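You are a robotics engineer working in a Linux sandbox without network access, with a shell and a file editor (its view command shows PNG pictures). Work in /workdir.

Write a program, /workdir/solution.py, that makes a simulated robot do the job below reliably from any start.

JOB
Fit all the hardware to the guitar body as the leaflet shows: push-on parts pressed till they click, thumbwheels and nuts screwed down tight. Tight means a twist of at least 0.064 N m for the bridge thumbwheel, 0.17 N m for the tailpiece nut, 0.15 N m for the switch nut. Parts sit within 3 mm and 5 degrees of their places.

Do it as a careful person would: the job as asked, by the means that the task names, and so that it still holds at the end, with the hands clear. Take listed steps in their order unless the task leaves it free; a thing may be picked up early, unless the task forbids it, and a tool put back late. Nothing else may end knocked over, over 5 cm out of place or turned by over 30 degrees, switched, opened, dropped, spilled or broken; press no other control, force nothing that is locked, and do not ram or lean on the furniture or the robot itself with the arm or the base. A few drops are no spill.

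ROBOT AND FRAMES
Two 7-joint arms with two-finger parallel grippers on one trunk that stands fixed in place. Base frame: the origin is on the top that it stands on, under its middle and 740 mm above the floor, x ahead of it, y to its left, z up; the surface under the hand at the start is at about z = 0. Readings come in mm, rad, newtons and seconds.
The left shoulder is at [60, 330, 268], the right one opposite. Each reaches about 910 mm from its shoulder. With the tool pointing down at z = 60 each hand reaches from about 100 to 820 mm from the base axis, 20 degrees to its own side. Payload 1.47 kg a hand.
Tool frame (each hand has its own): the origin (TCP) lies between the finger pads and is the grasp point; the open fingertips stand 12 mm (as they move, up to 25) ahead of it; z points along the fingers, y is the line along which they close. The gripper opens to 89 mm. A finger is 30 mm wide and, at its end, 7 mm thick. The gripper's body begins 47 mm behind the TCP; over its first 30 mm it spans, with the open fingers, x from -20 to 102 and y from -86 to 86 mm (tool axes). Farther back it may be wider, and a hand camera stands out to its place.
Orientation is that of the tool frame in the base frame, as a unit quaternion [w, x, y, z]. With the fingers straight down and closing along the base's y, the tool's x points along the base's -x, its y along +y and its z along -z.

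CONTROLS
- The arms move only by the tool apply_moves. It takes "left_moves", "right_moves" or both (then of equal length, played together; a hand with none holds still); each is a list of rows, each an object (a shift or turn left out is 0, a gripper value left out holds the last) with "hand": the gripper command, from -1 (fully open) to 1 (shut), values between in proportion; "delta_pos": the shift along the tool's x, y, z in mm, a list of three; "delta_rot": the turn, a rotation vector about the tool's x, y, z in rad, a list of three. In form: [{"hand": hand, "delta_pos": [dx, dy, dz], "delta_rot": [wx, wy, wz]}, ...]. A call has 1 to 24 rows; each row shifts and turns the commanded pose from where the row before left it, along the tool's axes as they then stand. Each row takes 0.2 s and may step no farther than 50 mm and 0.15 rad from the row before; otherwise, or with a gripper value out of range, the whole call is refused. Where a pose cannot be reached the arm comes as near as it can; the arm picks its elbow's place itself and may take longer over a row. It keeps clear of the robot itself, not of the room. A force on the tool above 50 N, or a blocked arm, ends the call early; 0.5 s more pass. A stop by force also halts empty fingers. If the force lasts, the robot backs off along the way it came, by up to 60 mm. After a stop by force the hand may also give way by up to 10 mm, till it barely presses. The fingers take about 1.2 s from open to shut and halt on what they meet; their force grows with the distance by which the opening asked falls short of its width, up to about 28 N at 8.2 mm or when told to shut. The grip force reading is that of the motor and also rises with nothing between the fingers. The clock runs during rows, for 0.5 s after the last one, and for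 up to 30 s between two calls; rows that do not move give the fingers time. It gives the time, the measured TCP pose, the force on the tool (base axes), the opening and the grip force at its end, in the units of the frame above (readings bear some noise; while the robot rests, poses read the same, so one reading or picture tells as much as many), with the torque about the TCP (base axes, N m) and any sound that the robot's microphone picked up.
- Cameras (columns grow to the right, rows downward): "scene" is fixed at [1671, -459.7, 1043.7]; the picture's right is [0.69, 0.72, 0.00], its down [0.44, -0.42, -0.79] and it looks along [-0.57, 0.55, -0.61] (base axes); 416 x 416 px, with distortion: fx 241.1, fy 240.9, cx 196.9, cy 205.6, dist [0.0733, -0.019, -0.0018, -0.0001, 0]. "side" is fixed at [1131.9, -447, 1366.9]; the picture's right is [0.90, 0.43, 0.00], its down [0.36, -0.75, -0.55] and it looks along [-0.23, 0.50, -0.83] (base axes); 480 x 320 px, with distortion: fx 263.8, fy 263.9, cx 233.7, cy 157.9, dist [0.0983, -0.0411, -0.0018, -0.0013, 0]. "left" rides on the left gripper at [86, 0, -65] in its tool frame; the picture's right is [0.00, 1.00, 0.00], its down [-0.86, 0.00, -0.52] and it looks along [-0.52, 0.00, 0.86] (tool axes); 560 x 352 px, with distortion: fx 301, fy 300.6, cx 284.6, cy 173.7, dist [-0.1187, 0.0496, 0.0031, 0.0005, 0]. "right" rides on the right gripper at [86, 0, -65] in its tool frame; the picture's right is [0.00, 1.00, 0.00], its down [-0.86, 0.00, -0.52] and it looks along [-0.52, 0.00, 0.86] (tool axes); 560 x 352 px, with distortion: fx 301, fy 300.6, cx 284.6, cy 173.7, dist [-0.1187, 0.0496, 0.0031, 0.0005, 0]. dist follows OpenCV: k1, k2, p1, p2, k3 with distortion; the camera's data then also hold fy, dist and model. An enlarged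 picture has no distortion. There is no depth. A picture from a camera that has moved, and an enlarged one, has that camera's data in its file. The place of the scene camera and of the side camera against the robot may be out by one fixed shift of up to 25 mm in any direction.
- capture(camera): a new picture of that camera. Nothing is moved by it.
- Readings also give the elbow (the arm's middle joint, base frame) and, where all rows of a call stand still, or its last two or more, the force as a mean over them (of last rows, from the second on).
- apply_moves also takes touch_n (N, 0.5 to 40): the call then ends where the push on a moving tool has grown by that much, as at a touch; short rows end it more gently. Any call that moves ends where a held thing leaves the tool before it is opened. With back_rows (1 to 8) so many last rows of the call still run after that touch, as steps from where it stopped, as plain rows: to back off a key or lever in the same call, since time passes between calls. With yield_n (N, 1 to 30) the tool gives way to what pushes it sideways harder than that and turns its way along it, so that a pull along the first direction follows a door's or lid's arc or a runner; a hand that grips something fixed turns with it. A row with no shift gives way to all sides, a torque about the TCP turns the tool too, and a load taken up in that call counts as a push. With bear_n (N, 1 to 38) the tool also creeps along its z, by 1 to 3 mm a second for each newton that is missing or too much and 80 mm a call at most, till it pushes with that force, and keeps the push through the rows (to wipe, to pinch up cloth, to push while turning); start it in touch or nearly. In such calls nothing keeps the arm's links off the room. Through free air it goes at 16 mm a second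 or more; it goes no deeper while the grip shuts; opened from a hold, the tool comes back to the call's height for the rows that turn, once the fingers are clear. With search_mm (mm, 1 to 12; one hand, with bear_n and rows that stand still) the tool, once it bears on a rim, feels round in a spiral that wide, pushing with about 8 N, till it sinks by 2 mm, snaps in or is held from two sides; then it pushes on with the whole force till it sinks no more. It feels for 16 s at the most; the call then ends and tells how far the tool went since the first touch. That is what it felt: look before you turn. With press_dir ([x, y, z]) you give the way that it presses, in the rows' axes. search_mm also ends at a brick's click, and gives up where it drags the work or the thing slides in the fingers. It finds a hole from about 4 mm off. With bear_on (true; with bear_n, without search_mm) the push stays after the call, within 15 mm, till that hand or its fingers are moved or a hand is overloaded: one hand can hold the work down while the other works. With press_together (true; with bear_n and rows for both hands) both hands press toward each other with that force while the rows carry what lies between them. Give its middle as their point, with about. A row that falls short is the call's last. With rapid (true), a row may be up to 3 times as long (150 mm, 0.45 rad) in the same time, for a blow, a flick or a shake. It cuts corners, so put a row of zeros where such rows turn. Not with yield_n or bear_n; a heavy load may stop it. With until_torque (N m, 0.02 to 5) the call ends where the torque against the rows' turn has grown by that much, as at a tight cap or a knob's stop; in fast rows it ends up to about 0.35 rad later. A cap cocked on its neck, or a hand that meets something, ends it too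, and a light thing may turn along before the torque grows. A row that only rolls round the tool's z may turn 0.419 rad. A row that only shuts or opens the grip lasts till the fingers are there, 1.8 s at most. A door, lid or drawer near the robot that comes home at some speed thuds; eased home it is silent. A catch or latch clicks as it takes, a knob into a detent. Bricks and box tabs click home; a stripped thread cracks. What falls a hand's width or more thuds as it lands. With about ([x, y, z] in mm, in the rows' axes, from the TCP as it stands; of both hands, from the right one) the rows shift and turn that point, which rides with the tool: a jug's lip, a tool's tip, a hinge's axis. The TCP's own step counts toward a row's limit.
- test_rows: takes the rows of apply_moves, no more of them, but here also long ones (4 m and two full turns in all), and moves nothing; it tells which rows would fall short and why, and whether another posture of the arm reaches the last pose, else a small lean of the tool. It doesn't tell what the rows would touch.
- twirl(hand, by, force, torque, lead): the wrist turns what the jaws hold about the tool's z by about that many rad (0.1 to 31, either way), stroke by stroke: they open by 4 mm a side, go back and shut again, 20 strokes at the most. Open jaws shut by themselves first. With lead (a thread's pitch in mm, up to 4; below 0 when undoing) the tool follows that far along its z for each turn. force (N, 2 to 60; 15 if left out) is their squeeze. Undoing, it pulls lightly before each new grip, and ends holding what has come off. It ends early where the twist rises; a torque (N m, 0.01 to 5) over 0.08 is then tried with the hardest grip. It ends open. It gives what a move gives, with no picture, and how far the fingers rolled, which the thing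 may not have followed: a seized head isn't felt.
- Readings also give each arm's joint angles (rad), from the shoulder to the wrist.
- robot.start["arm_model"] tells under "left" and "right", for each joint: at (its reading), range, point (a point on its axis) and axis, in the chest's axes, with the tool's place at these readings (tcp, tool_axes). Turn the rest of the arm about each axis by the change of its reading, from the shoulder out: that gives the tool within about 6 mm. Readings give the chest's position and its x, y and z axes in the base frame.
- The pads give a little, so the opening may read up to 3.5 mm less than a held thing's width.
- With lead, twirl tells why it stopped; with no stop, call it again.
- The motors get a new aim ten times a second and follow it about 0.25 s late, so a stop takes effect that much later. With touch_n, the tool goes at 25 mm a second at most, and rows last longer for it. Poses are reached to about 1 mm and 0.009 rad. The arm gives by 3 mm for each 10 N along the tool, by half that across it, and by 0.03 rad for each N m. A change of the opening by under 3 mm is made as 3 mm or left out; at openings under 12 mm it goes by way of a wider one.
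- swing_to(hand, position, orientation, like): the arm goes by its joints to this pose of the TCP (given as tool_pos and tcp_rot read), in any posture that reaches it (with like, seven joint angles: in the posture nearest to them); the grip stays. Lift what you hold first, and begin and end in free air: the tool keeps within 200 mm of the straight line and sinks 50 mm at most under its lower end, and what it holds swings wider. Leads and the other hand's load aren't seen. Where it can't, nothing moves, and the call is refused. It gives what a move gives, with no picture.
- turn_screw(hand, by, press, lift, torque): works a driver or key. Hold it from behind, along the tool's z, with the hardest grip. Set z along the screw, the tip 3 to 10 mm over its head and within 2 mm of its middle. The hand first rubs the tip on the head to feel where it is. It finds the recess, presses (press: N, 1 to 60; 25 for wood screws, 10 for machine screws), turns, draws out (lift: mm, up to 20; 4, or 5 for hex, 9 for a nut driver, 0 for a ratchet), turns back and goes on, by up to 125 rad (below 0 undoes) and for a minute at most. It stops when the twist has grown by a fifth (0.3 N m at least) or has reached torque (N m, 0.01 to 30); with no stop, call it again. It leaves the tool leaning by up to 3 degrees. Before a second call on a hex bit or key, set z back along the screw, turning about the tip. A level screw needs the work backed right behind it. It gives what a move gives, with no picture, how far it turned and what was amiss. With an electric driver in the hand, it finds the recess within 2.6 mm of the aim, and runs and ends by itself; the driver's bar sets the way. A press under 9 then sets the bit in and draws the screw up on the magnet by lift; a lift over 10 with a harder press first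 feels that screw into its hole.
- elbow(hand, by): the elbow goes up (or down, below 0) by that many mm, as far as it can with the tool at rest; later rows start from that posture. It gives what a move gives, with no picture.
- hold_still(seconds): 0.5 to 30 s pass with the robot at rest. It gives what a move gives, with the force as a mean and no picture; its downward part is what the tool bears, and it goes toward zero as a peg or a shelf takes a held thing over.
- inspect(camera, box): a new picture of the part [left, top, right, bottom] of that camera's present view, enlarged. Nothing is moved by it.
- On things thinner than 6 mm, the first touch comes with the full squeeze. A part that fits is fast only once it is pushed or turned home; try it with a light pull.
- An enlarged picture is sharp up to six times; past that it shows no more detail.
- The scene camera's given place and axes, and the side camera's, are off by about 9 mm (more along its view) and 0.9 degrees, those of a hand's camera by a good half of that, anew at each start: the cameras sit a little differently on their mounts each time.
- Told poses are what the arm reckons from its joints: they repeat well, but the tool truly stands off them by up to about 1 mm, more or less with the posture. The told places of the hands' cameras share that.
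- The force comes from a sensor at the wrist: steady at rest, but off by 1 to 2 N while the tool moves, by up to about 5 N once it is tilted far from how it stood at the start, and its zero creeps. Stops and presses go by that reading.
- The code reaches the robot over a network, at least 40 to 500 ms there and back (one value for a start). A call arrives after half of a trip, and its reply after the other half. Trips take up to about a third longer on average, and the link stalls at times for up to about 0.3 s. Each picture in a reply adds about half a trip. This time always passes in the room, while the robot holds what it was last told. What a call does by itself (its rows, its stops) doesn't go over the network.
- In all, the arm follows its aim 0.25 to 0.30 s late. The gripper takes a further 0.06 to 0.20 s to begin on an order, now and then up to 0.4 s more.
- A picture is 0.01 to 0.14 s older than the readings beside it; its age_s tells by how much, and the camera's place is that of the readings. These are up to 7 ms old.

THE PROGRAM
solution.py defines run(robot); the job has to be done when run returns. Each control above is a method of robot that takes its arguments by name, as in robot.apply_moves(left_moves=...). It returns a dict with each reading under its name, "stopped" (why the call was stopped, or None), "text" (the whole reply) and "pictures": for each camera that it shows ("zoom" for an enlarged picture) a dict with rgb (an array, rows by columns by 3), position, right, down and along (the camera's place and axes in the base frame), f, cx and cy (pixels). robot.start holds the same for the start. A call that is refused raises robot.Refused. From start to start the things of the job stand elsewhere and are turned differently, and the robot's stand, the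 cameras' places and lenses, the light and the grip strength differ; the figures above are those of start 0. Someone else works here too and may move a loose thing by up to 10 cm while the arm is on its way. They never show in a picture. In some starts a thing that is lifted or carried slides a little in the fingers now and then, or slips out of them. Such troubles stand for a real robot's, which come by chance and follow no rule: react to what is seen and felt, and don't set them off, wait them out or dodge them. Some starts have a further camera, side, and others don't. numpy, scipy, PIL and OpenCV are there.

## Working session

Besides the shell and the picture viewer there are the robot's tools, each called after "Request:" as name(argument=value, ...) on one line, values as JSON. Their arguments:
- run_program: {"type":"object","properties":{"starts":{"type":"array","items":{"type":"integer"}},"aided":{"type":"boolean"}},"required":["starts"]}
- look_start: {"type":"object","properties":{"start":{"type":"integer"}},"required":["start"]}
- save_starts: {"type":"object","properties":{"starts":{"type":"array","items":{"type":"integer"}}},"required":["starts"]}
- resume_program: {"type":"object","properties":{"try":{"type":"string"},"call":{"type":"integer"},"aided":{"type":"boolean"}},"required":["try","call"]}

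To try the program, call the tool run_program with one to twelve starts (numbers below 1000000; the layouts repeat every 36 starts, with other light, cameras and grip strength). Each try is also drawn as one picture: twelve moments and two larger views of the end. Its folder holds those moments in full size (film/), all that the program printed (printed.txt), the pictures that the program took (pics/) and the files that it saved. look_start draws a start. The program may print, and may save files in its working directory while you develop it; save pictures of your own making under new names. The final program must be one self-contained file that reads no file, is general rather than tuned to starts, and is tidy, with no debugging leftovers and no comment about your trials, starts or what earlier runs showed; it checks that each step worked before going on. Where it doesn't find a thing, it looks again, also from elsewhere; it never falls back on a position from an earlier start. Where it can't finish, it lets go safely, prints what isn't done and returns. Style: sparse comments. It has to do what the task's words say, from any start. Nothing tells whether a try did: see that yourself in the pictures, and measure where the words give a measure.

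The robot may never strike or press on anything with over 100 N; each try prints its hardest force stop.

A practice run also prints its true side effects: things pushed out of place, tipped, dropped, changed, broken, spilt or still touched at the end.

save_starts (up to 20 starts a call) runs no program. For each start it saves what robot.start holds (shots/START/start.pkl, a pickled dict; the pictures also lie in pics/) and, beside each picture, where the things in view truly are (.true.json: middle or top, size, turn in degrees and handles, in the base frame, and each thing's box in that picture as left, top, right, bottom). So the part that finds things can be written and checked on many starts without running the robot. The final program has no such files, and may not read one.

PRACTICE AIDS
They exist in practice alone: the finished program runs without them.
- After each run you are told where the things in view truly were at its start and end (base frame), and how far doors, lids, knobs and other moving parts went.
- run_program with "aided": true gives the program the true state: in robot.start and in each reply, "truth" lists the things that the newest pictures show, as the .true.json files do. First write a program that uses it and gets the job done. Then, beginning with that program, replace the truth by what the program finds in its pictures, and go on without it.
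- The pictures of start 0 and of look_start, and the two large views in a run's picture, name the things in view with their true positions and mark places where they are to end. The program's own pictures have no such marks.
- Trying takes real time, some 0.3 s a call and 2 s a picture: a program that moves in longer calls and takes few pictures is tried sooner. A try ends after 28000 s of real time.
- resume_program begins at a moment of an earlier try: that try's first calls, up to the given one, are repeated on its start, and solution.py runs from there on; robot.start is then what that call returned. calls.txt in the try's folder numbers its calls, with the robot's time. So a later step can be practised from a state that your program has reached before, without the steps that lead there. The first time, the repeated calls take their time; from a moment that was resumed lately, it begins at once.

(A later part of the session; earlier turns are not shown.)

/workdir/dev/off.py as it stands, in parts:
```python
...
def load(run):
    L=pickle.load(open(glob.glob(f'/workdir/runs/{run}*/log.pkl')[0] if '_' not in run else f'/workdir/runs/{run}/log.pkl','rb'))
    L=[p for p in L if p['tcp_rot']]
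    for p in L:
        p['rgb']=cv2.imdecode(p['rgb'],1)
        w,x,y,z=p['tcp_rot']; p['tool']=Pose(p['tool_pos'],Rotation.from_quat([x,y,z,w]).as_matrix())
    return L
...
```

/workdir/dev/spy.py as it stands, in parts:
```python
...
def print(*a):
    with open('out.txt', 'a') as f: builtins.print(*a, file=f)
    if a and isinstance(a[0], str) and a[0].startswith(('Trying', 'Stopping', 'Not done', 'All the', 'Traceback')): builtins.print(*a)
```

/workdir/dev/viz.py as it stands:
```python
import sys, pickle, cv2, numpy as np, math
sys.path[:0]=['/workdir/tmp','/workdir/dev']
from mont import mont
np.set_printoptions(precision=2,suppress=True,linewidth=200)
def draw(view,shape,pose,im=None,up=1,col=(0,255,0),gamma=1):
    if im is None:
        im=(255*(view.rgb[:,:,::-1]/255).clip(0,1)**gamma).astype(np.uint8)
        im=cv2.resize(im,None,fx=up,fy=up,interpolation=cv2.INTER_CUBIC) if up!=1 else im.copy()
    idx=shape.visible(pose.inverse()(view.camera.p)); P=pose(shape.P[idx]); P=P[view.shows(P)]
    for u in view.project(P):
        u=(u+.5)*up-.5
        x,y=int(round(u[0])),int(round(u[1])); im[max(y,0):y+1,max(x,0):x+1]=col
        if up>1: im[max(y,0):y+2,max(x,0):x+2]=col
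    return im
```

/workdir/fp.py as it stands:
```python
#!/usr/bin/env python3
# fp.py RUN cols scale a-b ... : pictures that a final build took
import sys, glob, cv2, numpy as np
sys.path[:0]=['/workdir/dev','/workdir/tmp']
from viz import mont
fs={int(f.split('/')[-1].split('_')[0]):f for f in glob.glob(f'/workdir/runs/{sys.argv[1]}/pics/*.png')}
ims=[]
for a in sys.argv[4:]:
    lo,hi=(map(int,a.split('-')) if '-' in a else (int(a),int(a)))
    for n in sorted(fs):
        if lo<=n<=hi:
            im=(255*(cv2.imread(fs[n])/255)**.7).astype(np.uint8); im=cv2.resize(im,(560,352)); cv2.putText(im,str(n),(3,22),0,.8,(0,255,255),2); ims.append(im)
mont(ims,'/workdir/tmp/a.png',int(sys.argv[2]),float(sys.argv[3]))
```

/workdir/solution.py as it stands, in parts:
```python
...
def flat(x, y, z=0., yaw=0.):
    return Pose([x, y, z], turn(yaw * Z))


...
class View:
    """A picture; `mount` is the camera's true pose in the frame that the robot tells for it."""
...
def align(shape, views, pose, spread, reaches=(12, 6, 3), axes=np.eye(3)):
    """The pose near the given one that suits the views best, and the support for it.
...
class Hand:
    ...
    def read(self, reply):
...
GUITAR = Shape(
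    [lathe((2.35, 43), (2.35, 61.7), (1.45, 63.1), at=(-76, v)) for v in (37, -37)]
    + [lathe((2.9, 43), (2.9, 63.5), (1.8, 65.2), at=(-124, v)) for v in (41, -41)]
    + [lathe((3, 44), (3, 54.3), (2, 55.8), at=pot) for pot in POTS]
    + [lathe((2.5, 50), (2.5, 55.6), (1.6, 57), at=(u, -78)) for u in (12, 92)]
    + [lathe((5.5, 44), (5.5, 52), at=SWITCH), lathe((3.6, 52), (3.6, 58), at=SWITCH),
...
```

View /workdir/tmp/a.png

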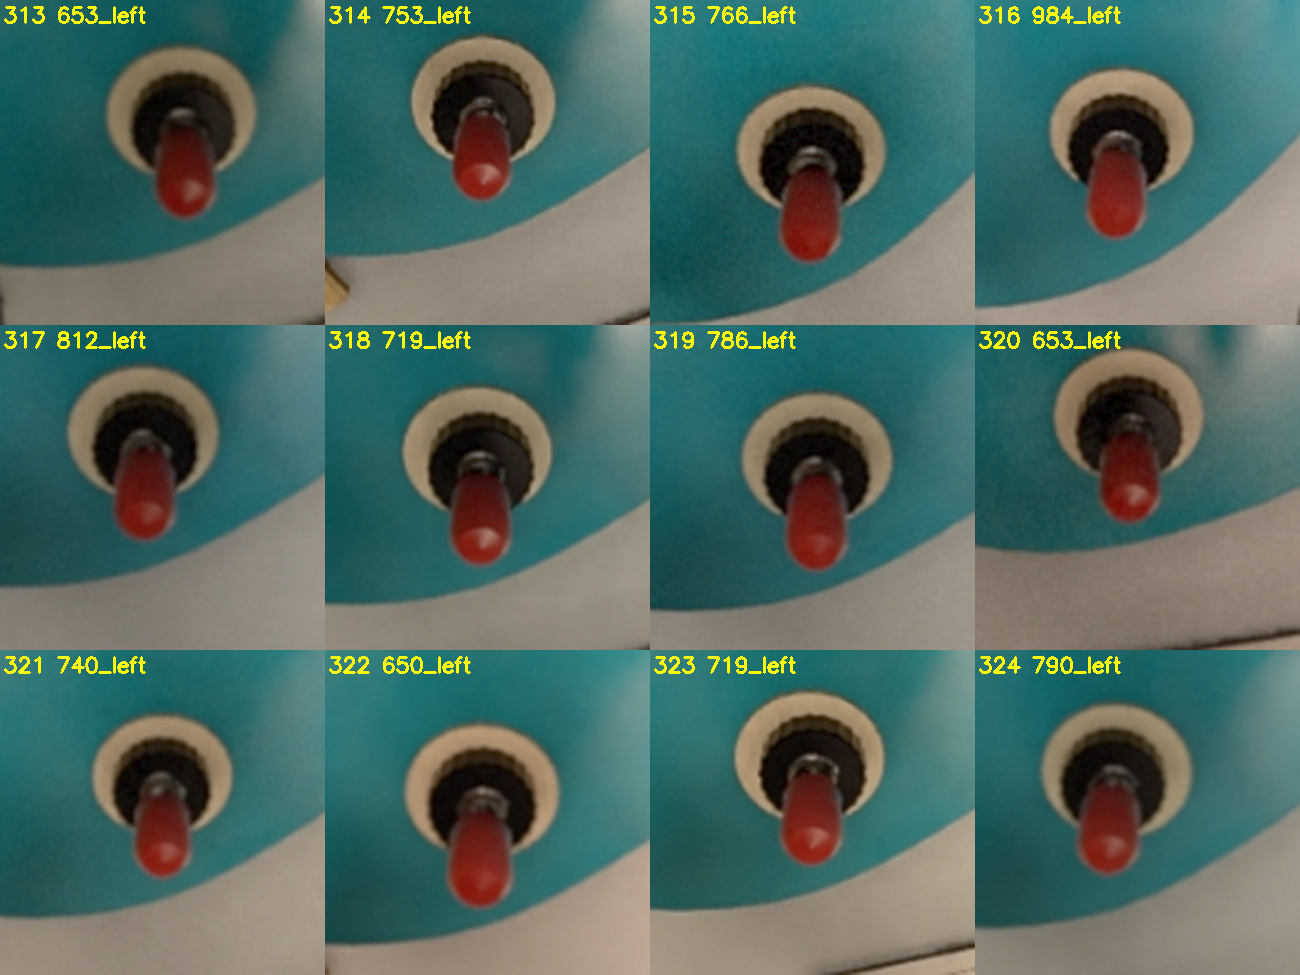

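```bash
cd /workdir && export OMP_NUM_THREADS=1 && cmp solution.py runs/048_start313/solution.py && echo same; grep -n '#' solution.py | cut -c1-170; grep -n 'truth\|pickle\|imread\|imwrite\|np.load\|np.save' solution.py; cat > tmp/mv.py <<'E'
exec(open('/workdir/dev/off.py').read())
import json
def note(*a): pass
fs=sorted(glob.glob('/workdir/runs/048_start314/pics/*_left.json')+glob.glob('/workdir/runs/048_start314/pics/*_right.json'),key=lambda f:int(f.split('/')[-1].split('_')[0]))
g=flat(527,-64,0,math.radians(88)); out=[]
for f in fs:
    j=json.load(open(f)); j['rgb']=cv2.imread(f[:-4]+'png')[...,::-1].copy()
    p,s=align(GUITAR,[View(j)],g,[15,15,3,0,0,3],(24,16,10,6,3))
    if s>.4: out.append(f"{f.split('/')[-1][:5]}:{p.p[0]:.0f},{p.p[1]:.0f}")
print(' '.join(out))
E
python3 tmp/mv.py; cat runs/048_start317/printed.txt | cut -c1-100; grep -n -i 'force\|stop' runs/048_start317/calls.txt | head
```

```text
same
16:# ---------------------------------------------------------------- geometry
153:# ---------------------------------------------------------------- pictures
284:# ---------------------------------------------------------------- hands
290:GIVE = np.array([[0.45, 0, 0.25], [0, 0.4, 0], [0.25, 0, 0.77]])  # mm / N: outward, across, up
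370:        stand += max(0, math.hypot(*pose.R[:2, 2]) - 0.5) * max(0, 510 - pose(WRIST)[0])  # a low forearm
442:            shift = (0.52 + 0.33 * self.pose.R[2, 2] ** 2) * axes @ GIVE @ axes.T @ excess  # stiffer as it leans
518:# ---------------------------------------------------------------- the guitar and its hardware (mm)
600:        if colour is CHROME and pose.R[2, 2] < 0:  # its flat underside mirrors whatever is above
602:        elif colour in (BLACK, ORANGE) and pose.R[2, 2] < -0.8:  # from above, its flat underside may glare
608:        # Glare spoils single views of metal and of black, and makes them look like cream or orange.
628:# Colours, as bounds on the lightness against the surroundings, on green / red and on (green - blue) / red.
683:# ---------------------------------------------------------------- finding things
686:BENCH_LEVELS = (0, 8, PEG)  # the table, the boards and their pegs
687:GUITAR_LEVELS = (26, TOP, 50)  # the cavities' floors, the top and the parts on it
900:        # The arm errs a little differently at each view.
938:    if kind is RING and pose.R[2, 2] < 0:  # its faces look alike
940:    faint = kind is NUT and upright(pose)  # its sides mirror what it stands on
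950:# ---------------------------------------------------------------- the job
953:RELAYS, STRIP = ((-10, 84), (38, 80)), (21, 0)  # bare places on the guitar's top where a part can be set down
954:CLEAR, LOOSE = 88, 46  # the heights that clear everything on the guitar and beside it
955:GAP = 6.5  # how much wider than a part the fingers come down
956:END = 10.2  # the width of a ring's end wall
1000:        first = 20 if abs(pose.p[2] - PEG) < 4 else 32  # off its rails only the pads' corners meet its widest part
1005:        return spare, ways + ends  # by its narrow end it can be taken to where there is room
1006:    if kind is WASHER and upright(pose) and abs(pose.p[2] - PEG) > 4:  # level pads ride up over it, their corners don't
1023:    if kind is RING:  # by one end, with a finger inside, to take it to where there is room
1084:    # ---- looking
1246:    # ---- handling
1337:        if distance(hand.pose.R[2], goal.R[2]) > 0.5:  # it travels upright and leans only when it is there
1367:                cost += hand.strain(corner_grip(rest)) if lying(rest) else 0  # the grip that will stand it up
1418:    # ---- fitting
1440:            # The switch tip would stand only loosely on its lever, so it is pushed home while it is held.
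1457:        if top - seat.rests < 6:  # it sinks so little that the post's top has to be felt first
1460:            if seat.kind is TIP:  # what it hangs lower than it seemed, it is farther along the line of sight
1568:                if not hand.reaches(place.p, 70):  # far across, the upper arm would sink onto the leaflet's stand
000_l:530,-65 000_r:528,-63 001_r:528,-62 002_l:531,-65 008_r:527,-63 011_r:526,-65 013_r:529,-65 016_r:528,-63 018_r:529,-64 045_l:528,-66 047_l:530,-66 050_l:532,-66 052_l:527,-63 055_l:531,-63 087_l:530,-65 108_r:527,-66 119_r:526,-63 137_l:530,-65 160_r:527,-66 175_r:526,-64 192_l:529,-66 213_r:526,-65 223_r:526,-66 249_l:530,-65 270_r:526,-66 292_r:525,-65 308_l:529,-65 342_r:526,-66 362_r:525,-64 379_l:529,-64 387_l:529,-63 404_r:526,-66 422_r:526,-66 458_r:527,-66 480_r:527,-66 496_r:526,-65 513_r:526,-65 528_r:527,-65 549_r:523,-65 564_r:527,-65 590_r:528,-69 606_l:530,-64 621_l:530,-64 638_l:530,-64 654_l:527,-60 666_l:523,-55 690_l:522,-56 713_l:520,-63 753_l:523,-54 769_l:523,-59 789_r:518,-55 808_r:518,-55 825_l:523,-60 846_r:516,-57 865_r:527,-61 882_l:523,-59 937_l:523,-60 958_r:520,-55
Trying again: the right hand was stopped on its way (stopped in row 3 (right hand): the held thing l
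Trying again: the right hand was stopped on its way (stopped in row 10 (right hand): the held thing 
Trying again: something is in the way of the fingers at the pickup ring.
Trying again: something is in the way of the fingers at the pickup ring.
Trying again: something is in the way of the fingers at the pickup ring.
All the hardware is fitted.
```

```bash
cd /workdir && sed -n '595,650p' runs/048_start314/calls.txt | awk '{printf "%s:%s ", $1, $4}'; echo; ./fp.py 048_start314 3 0.8 637-690
```

```text
595:apply_moves 596:apply_moves 597:apply_moves 598:apply_moves 599:apply_moves 600:apply_moves 601:apply_moves 602:apply_moves 603:twirl 604:twirl 605:apply_moves 606:apply_moves 607:capture 608:apply_moves 609:apply_moves 610:apply_moves 611:apply_moves 612:apply_moves 613:apply_moves 614:apply_moves 615:twirl 616:apply_moves 617:apply_moves 618:capture 619:apply_moves 620:apply_moves 621:apply_moves 622:apply_moves 623:apply_moves 624:twirl 625:apply_moves 626:apply_moves 627:capture 628:apply_moves 629:swing_to 630:inspect 631:apply_moves 632:swing_to 633:apply_moves 634:inspect 635:apply_moves 636:apply_moves 637:apply_moves 638:apply_moves 639:apply_moves 640:apply_moves 641:apply_moves 642:capture 643:apply_moves 644:apply_moves 645:apply_moves 646:apply_moves 647:apply_moves 648:apply_moves 649:swing_to 650:inspect 
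```

View /workdir/tmp/a.png

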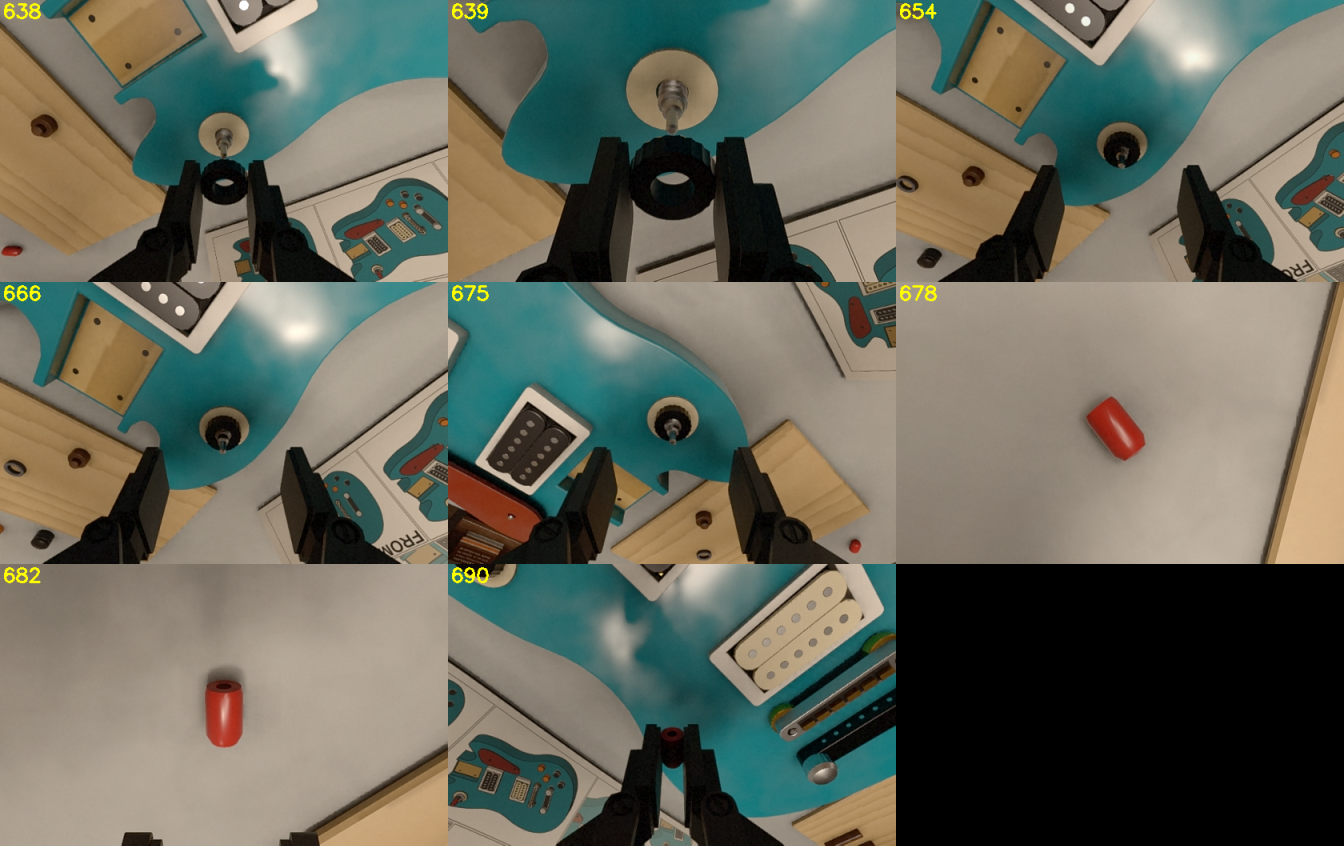

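```bash
cd /workdir && cmp solution.py tmp/final048.py && for s in 313 314 315 316 317 318 319 320 321 322 323 324; do echo $s $(awk '$4=="twirl"{printf "%s ",$1}' runs/048_start$s/calls.txt); done; sed -n '602,604p;614,615p;623,624p' runs/048_start314/calls.txt; cat > solution.py <<'E'
def run(robot):
    def show(r):
        print([l[:260] for l in r['text'].split('\n') if not l.startswith(('right_', 'chest', 'left_joint', 'left_elbow', 'left_tcp'))][:14])
    show(robot.start)
    show(robot.twirl(hand='left', by=3, force=20, torque=0.15, lead=1))
    raise SystemError('harness: not a solution')
E
```

```text
313 84 121 216 217 218 257 258 259 532 533 534
314 96 147 253 254 255 319 320 321 603 604 615 624
315 97 98 150 256 257 258 311 312 313 595 596 597
316 98 99 152 248 249 250 313 314 315 848 849 850
317 90 129 207 208 209 262 263 264 675 676 677
318 93 94 148 254 255 256 312 313 314 592 593 594
319 83 127 212 213 214 354 355 356 637 638 639
320 85 126 210 211 212 253 254 255 535 536 537
321 96 146 271 272 273 336 337 338 604 605 606
322 85 122 188 189 190 248 249 250 532 533 534
323 90 146 216 217 218 272 273 274 588 589 590
324 107 163 309 310 311 364 365 366 660 661 662
602 1438.3 s apply_moves
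603 1503.5 s twirl
604 1534.8 s twirl
614 1548.8 s apply_moves
615 1604.6 s twirl
623 1616.9 s apply_moves
624 1644.2 s twirl
```

Request:
resume_program(try="048_start314", call=624)

```text
start 314: the program crashed; ended at 1657 s after 1 calls; force stops 0; side effects: none; picture: runs/049_start314/film.png
truly, at the start (base frame, mm): guitar body middle [529.0, -64.0, 35.0], turned 88.0 degrees; saddle bridge middle [377.0, 269.0, 15.0], turned 115.0 degrees; tailpiece middle [438.0, 327.0, 15.0], turned 90.0 degrees; switch washer middle [520.0, 205.0, 19.0], turned 90.0 degrees; black pickup middle [613.0, -369.0, 22.0], turned 96.0 degrees; pickup ring middle [512.0, -369.0, 12.0], turned 87.0 degrees; cream pickup middle [613.0, -461.0, 22.0], turned 82.0 degrees; pickup ring middle [512.0, -461.0, 12.0], turned 92.0 degrees; bridge thumbwheel middle [529.0, 276.0, 12.0], turned 104.0 degrees; tailpiece nut middle [464.0, 205.0, 16.0], turned 90.0 degrees; bridge thumbwheel middle [520.0, 323.0, 12.0], turned 90.0 degrees; tailpiece nut middle [464.0, 261.0, 16.0], turned 90.0 degrees; volume knob middle [586.0, 415.0, 9.0], turned 99.0 degrees; volume knob middle [630.0, 410.0, 9.0], turned 64.0 degrees; tone knob middle [600.0, 345.0, 17.0], turned 42.0 degrees; tone knob middle [523.0, 392.0, 9.0], turned -43.0 degrees
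truly, at the end (base frame, mm): guitar body middle [521.0, -53.0, 35.0], turned 88.0 degrees; saddle bridge middle [516.0, -128.0, 59.0], turned 88.0 degrees; tailpiece middle [515.0, -177.0, 49.0], turned -92.0 degrees; switch washer middle [435.0, 78.0, 43.0], turned 129.0 degrees; black pickup middle [522.0, 15.0, 40.0], turned 88.0 degrees; pickup ring middle [519.0, -79.0, 46.0], turned 88.0 degrees; cream pickup middle [519.0, -79.0, 40.0], turned 87.0 degrees; pickup ring middle [522.0, 15.0, 46.0], turned 87.0 degrees; bridge thumbwheel middle [554.0, -130.0, 47.0], turned 88.0 degrees; tailpiece nut middle [556.0, -179.0, 63.0], turned 93.0 degrees; bridge thumbwheel middle [480.0, -128.0, 47.0], turned 37.0 degrees; tailpiece nut middle [474.0, -175.0, 63.0], turned 38.0 degrees; volume knob middle [586.0, 415.0, 9.0], turned 99.0 degrees; volume knob middle [630.0, 410.0, 9.0], turned 64.0 degrees; tone knob middle [600.0, 345.0, 17.0], turned 42.0 degrees; tone knob middle [523.0, 392.0, 9.0], turned -43.0 degrees
['time: 1644.2', 'left_tool_pos: [434.6, 77.8, 70.5]', 'left_wrist_force: [-0.7, -0.4, 0.6]', 'left_mean force: [-0.7, -0.49, 0.66]', 'left_moment: [0.06, -0.1, 0.01]', 'left_grip_width: 37.4', 'left_grasp_force: 0.0', 'fingers rolled: 5.358', 'strokes: 4', 'stopped: the twist at the wrist rose to the torque asked for']
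['time: 1656.3', 'left_tool_pos: [434.5, 77.8, 70.4]', 'left_wrist_force: [-0.8, 0.0, 0.5]', 'left_mean force: [-0.83, 0.06, 0.54]', 'left_moment: [0.0, -0.12, 0.02]', 'left_grip_width: 37.4', 'left_grasp_force: 0.1', 'fingers rolled: 0.0', 'strokes: 2', 'stopped: the twist at the wrist rose to the torque asked for']
Traceback (most recent call last):
  File "solution.py", line 6, in run
    raise SystemError('harness: not a solution')
SystemError: harness: not a solution
```

Request:
resume_program(try="048_start314", call=604)

```text
start 314: the program crashed; ended at 1545 s after 1 calls; force stops 0; side effects: none; picture: runs/050_start314/film.png
truly, at the start (base frame, mm): guitar body middle [529.0, -64.0, 35.0], turned 88.0 degrees; saddle bridge middle [377.0, 269.0, 15.0], turned 115.0 degrees; tailpiece middle [438.0, 327.0, 15.0], turned 90.0 degrees; switch washer middle [520.0, 205.0, 19.0], turned 90.0 degrees; black pickup middle [613.0, -369.0, 22.0], turned 96.0 degrees; pickup ring middle [512.0, -369.0, 12.0], turned 87.0 degrees; cream pickup middle [613.0, -461.0, 22.0], turned 82.0 degrees; pickup ring middle [512.0, -461.0, 12.0], turned 92.0 degrees; bridge thumbwheel middle [529.0, 276.0, 12.0], turned 104.0 degrees; tailpiece nut middle [464.0, 205.0, 16.0], turned 90.0 degrees; bridge thumbwheel middle [520.0, 323.0, 12.0], turned 90.0 degrees; tailpiece nut middle [464.0, 261.0, 16.0], turned 90.0 degrees; volume knob middle [586.0, 415.0, 9.0], turned 99.0 degrees; volume knob middle [630.0, 410.0, 9.0], turned 64.0 degrees; tone knob middle [600.0, 345.0, 17.0], turned 42.0 degrees; tone knob middle [523.0, 392.0, 9.0], turned -43.0 degrees
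truly, at the end (base frame, mm): guitar body middle [528.0, -64.0, 35.0], turned 88.0 degrees; saddle bridge middle [524.0, -140.0, 59.0], turned 88.0 degrees; tailpiece middle [523.0, -188.0, 49.0], turned -92.0 degrees; switch washer middle [442.0, 68.0, 43.0], turned 132.0 degrees; black pickup middle [530.0, 4.0, 40.0], turned 88.0 degrees; pickup ring middle [526.0, -90.0, 46.0], turned 88.0 degrees; cream pickup middle [526.0, -90.0, 40.0], turned 87.0 degrees; pickup ring middle [530.0, 4.0, 46.0], turned 88.0 degrees; bridge thumbwheel middle [562.0, -141.0, 47.0], turned 88.0 degrees; tailpiece nut middle [564.0, -189.0, 63.0], turned 93.0 degrees; bridge thumbwheel middle [488.0, -138.0, 47.0], turned 37.0 degrees; tailpiece nut middle [482.0, -186.0, 63.0], turned 38.0 degrees; volume knob middle [586.0, 415.0, 9.0], turned 99.0 degrees; volume knob middle [630.0, 410.0, 9.0], turned 64.0 degrees; tone knob middle [600.0, 345.0, 17.0], turned 42.0 degrees; tone knob middle [523.0, 392.0, 9.0], turned -43.0 degrees
['time: 1534.8', 'left_tool_pos: [441.1, 68.2, 81.6]', 'left_wrist_force: [-0.7, -0.2, 0.5]', 'left_mean force: [-0.62, -0.21, 0.52]', 'left_moment: [0.02, -0.06, 0.03]', 'left_grip_width: 7.2', 'left_grasp_force: 27.9', 'fingers rolled: 3.142', 'strokes: 2', 'stopped: the grip shut on nothing']
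['time: 1545.0', 'left_tool_pos: [442.1, 66.2, 81.9]', 'left_wrist_force: [-0.5, -0.2, 0.4]', 'left_mean force: [-0.41, -0.18, 0.46]', 'left_moment: [0.03, -0.07, 0.02]', 'left_grip_width: 14.0', 'left_grasp_force: 0.0', 'fingers rolled: 3.002', 'strokes: 2']
Traceback (most recent call last):
  File "solution.py", line 6, in run
    raise SystemError('harness: not a solution')
SystemError: harness: not a solution
```

```bash
cd /workdir && cp tmp/final048.py solution.py
```

```text
(no output)
```

```bash
cd /workdir && cmp solution.py tmp/final048.py && echo restored; grep -al 'shut on nothing' runs/*/out.txt | tr '\n' ' '; echo; python3 - <<'E'
import glob,collections
c=collections.Counter()
for d in sorted(glob.glob('/workdir/runs/0[234]*_start*')):
    L=[l.split() for l in open(d+'/calls.txt')]
    tw=[int(l[0]) for l in L if l and l[-1]=='twirl']
    if len(L)<700 or not tw: continue
    groups=[[tw[0]]]
    for a in tw[1:]:
        if a-groups[-1][-1]<20: groups[-1].append(a)
        else: groups.append([a])
    for g in groups:
        rounds=1+sum(b-a>1 for a,b in zip(g,g[1:]))
        c[rounds]+=1
        if rounds>1: print(d[-12:],g)
print(c)
E
```

```text
restored

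048_start314 [603, 604, 615, 624]
Counter({1: 478, 3: 1})
```

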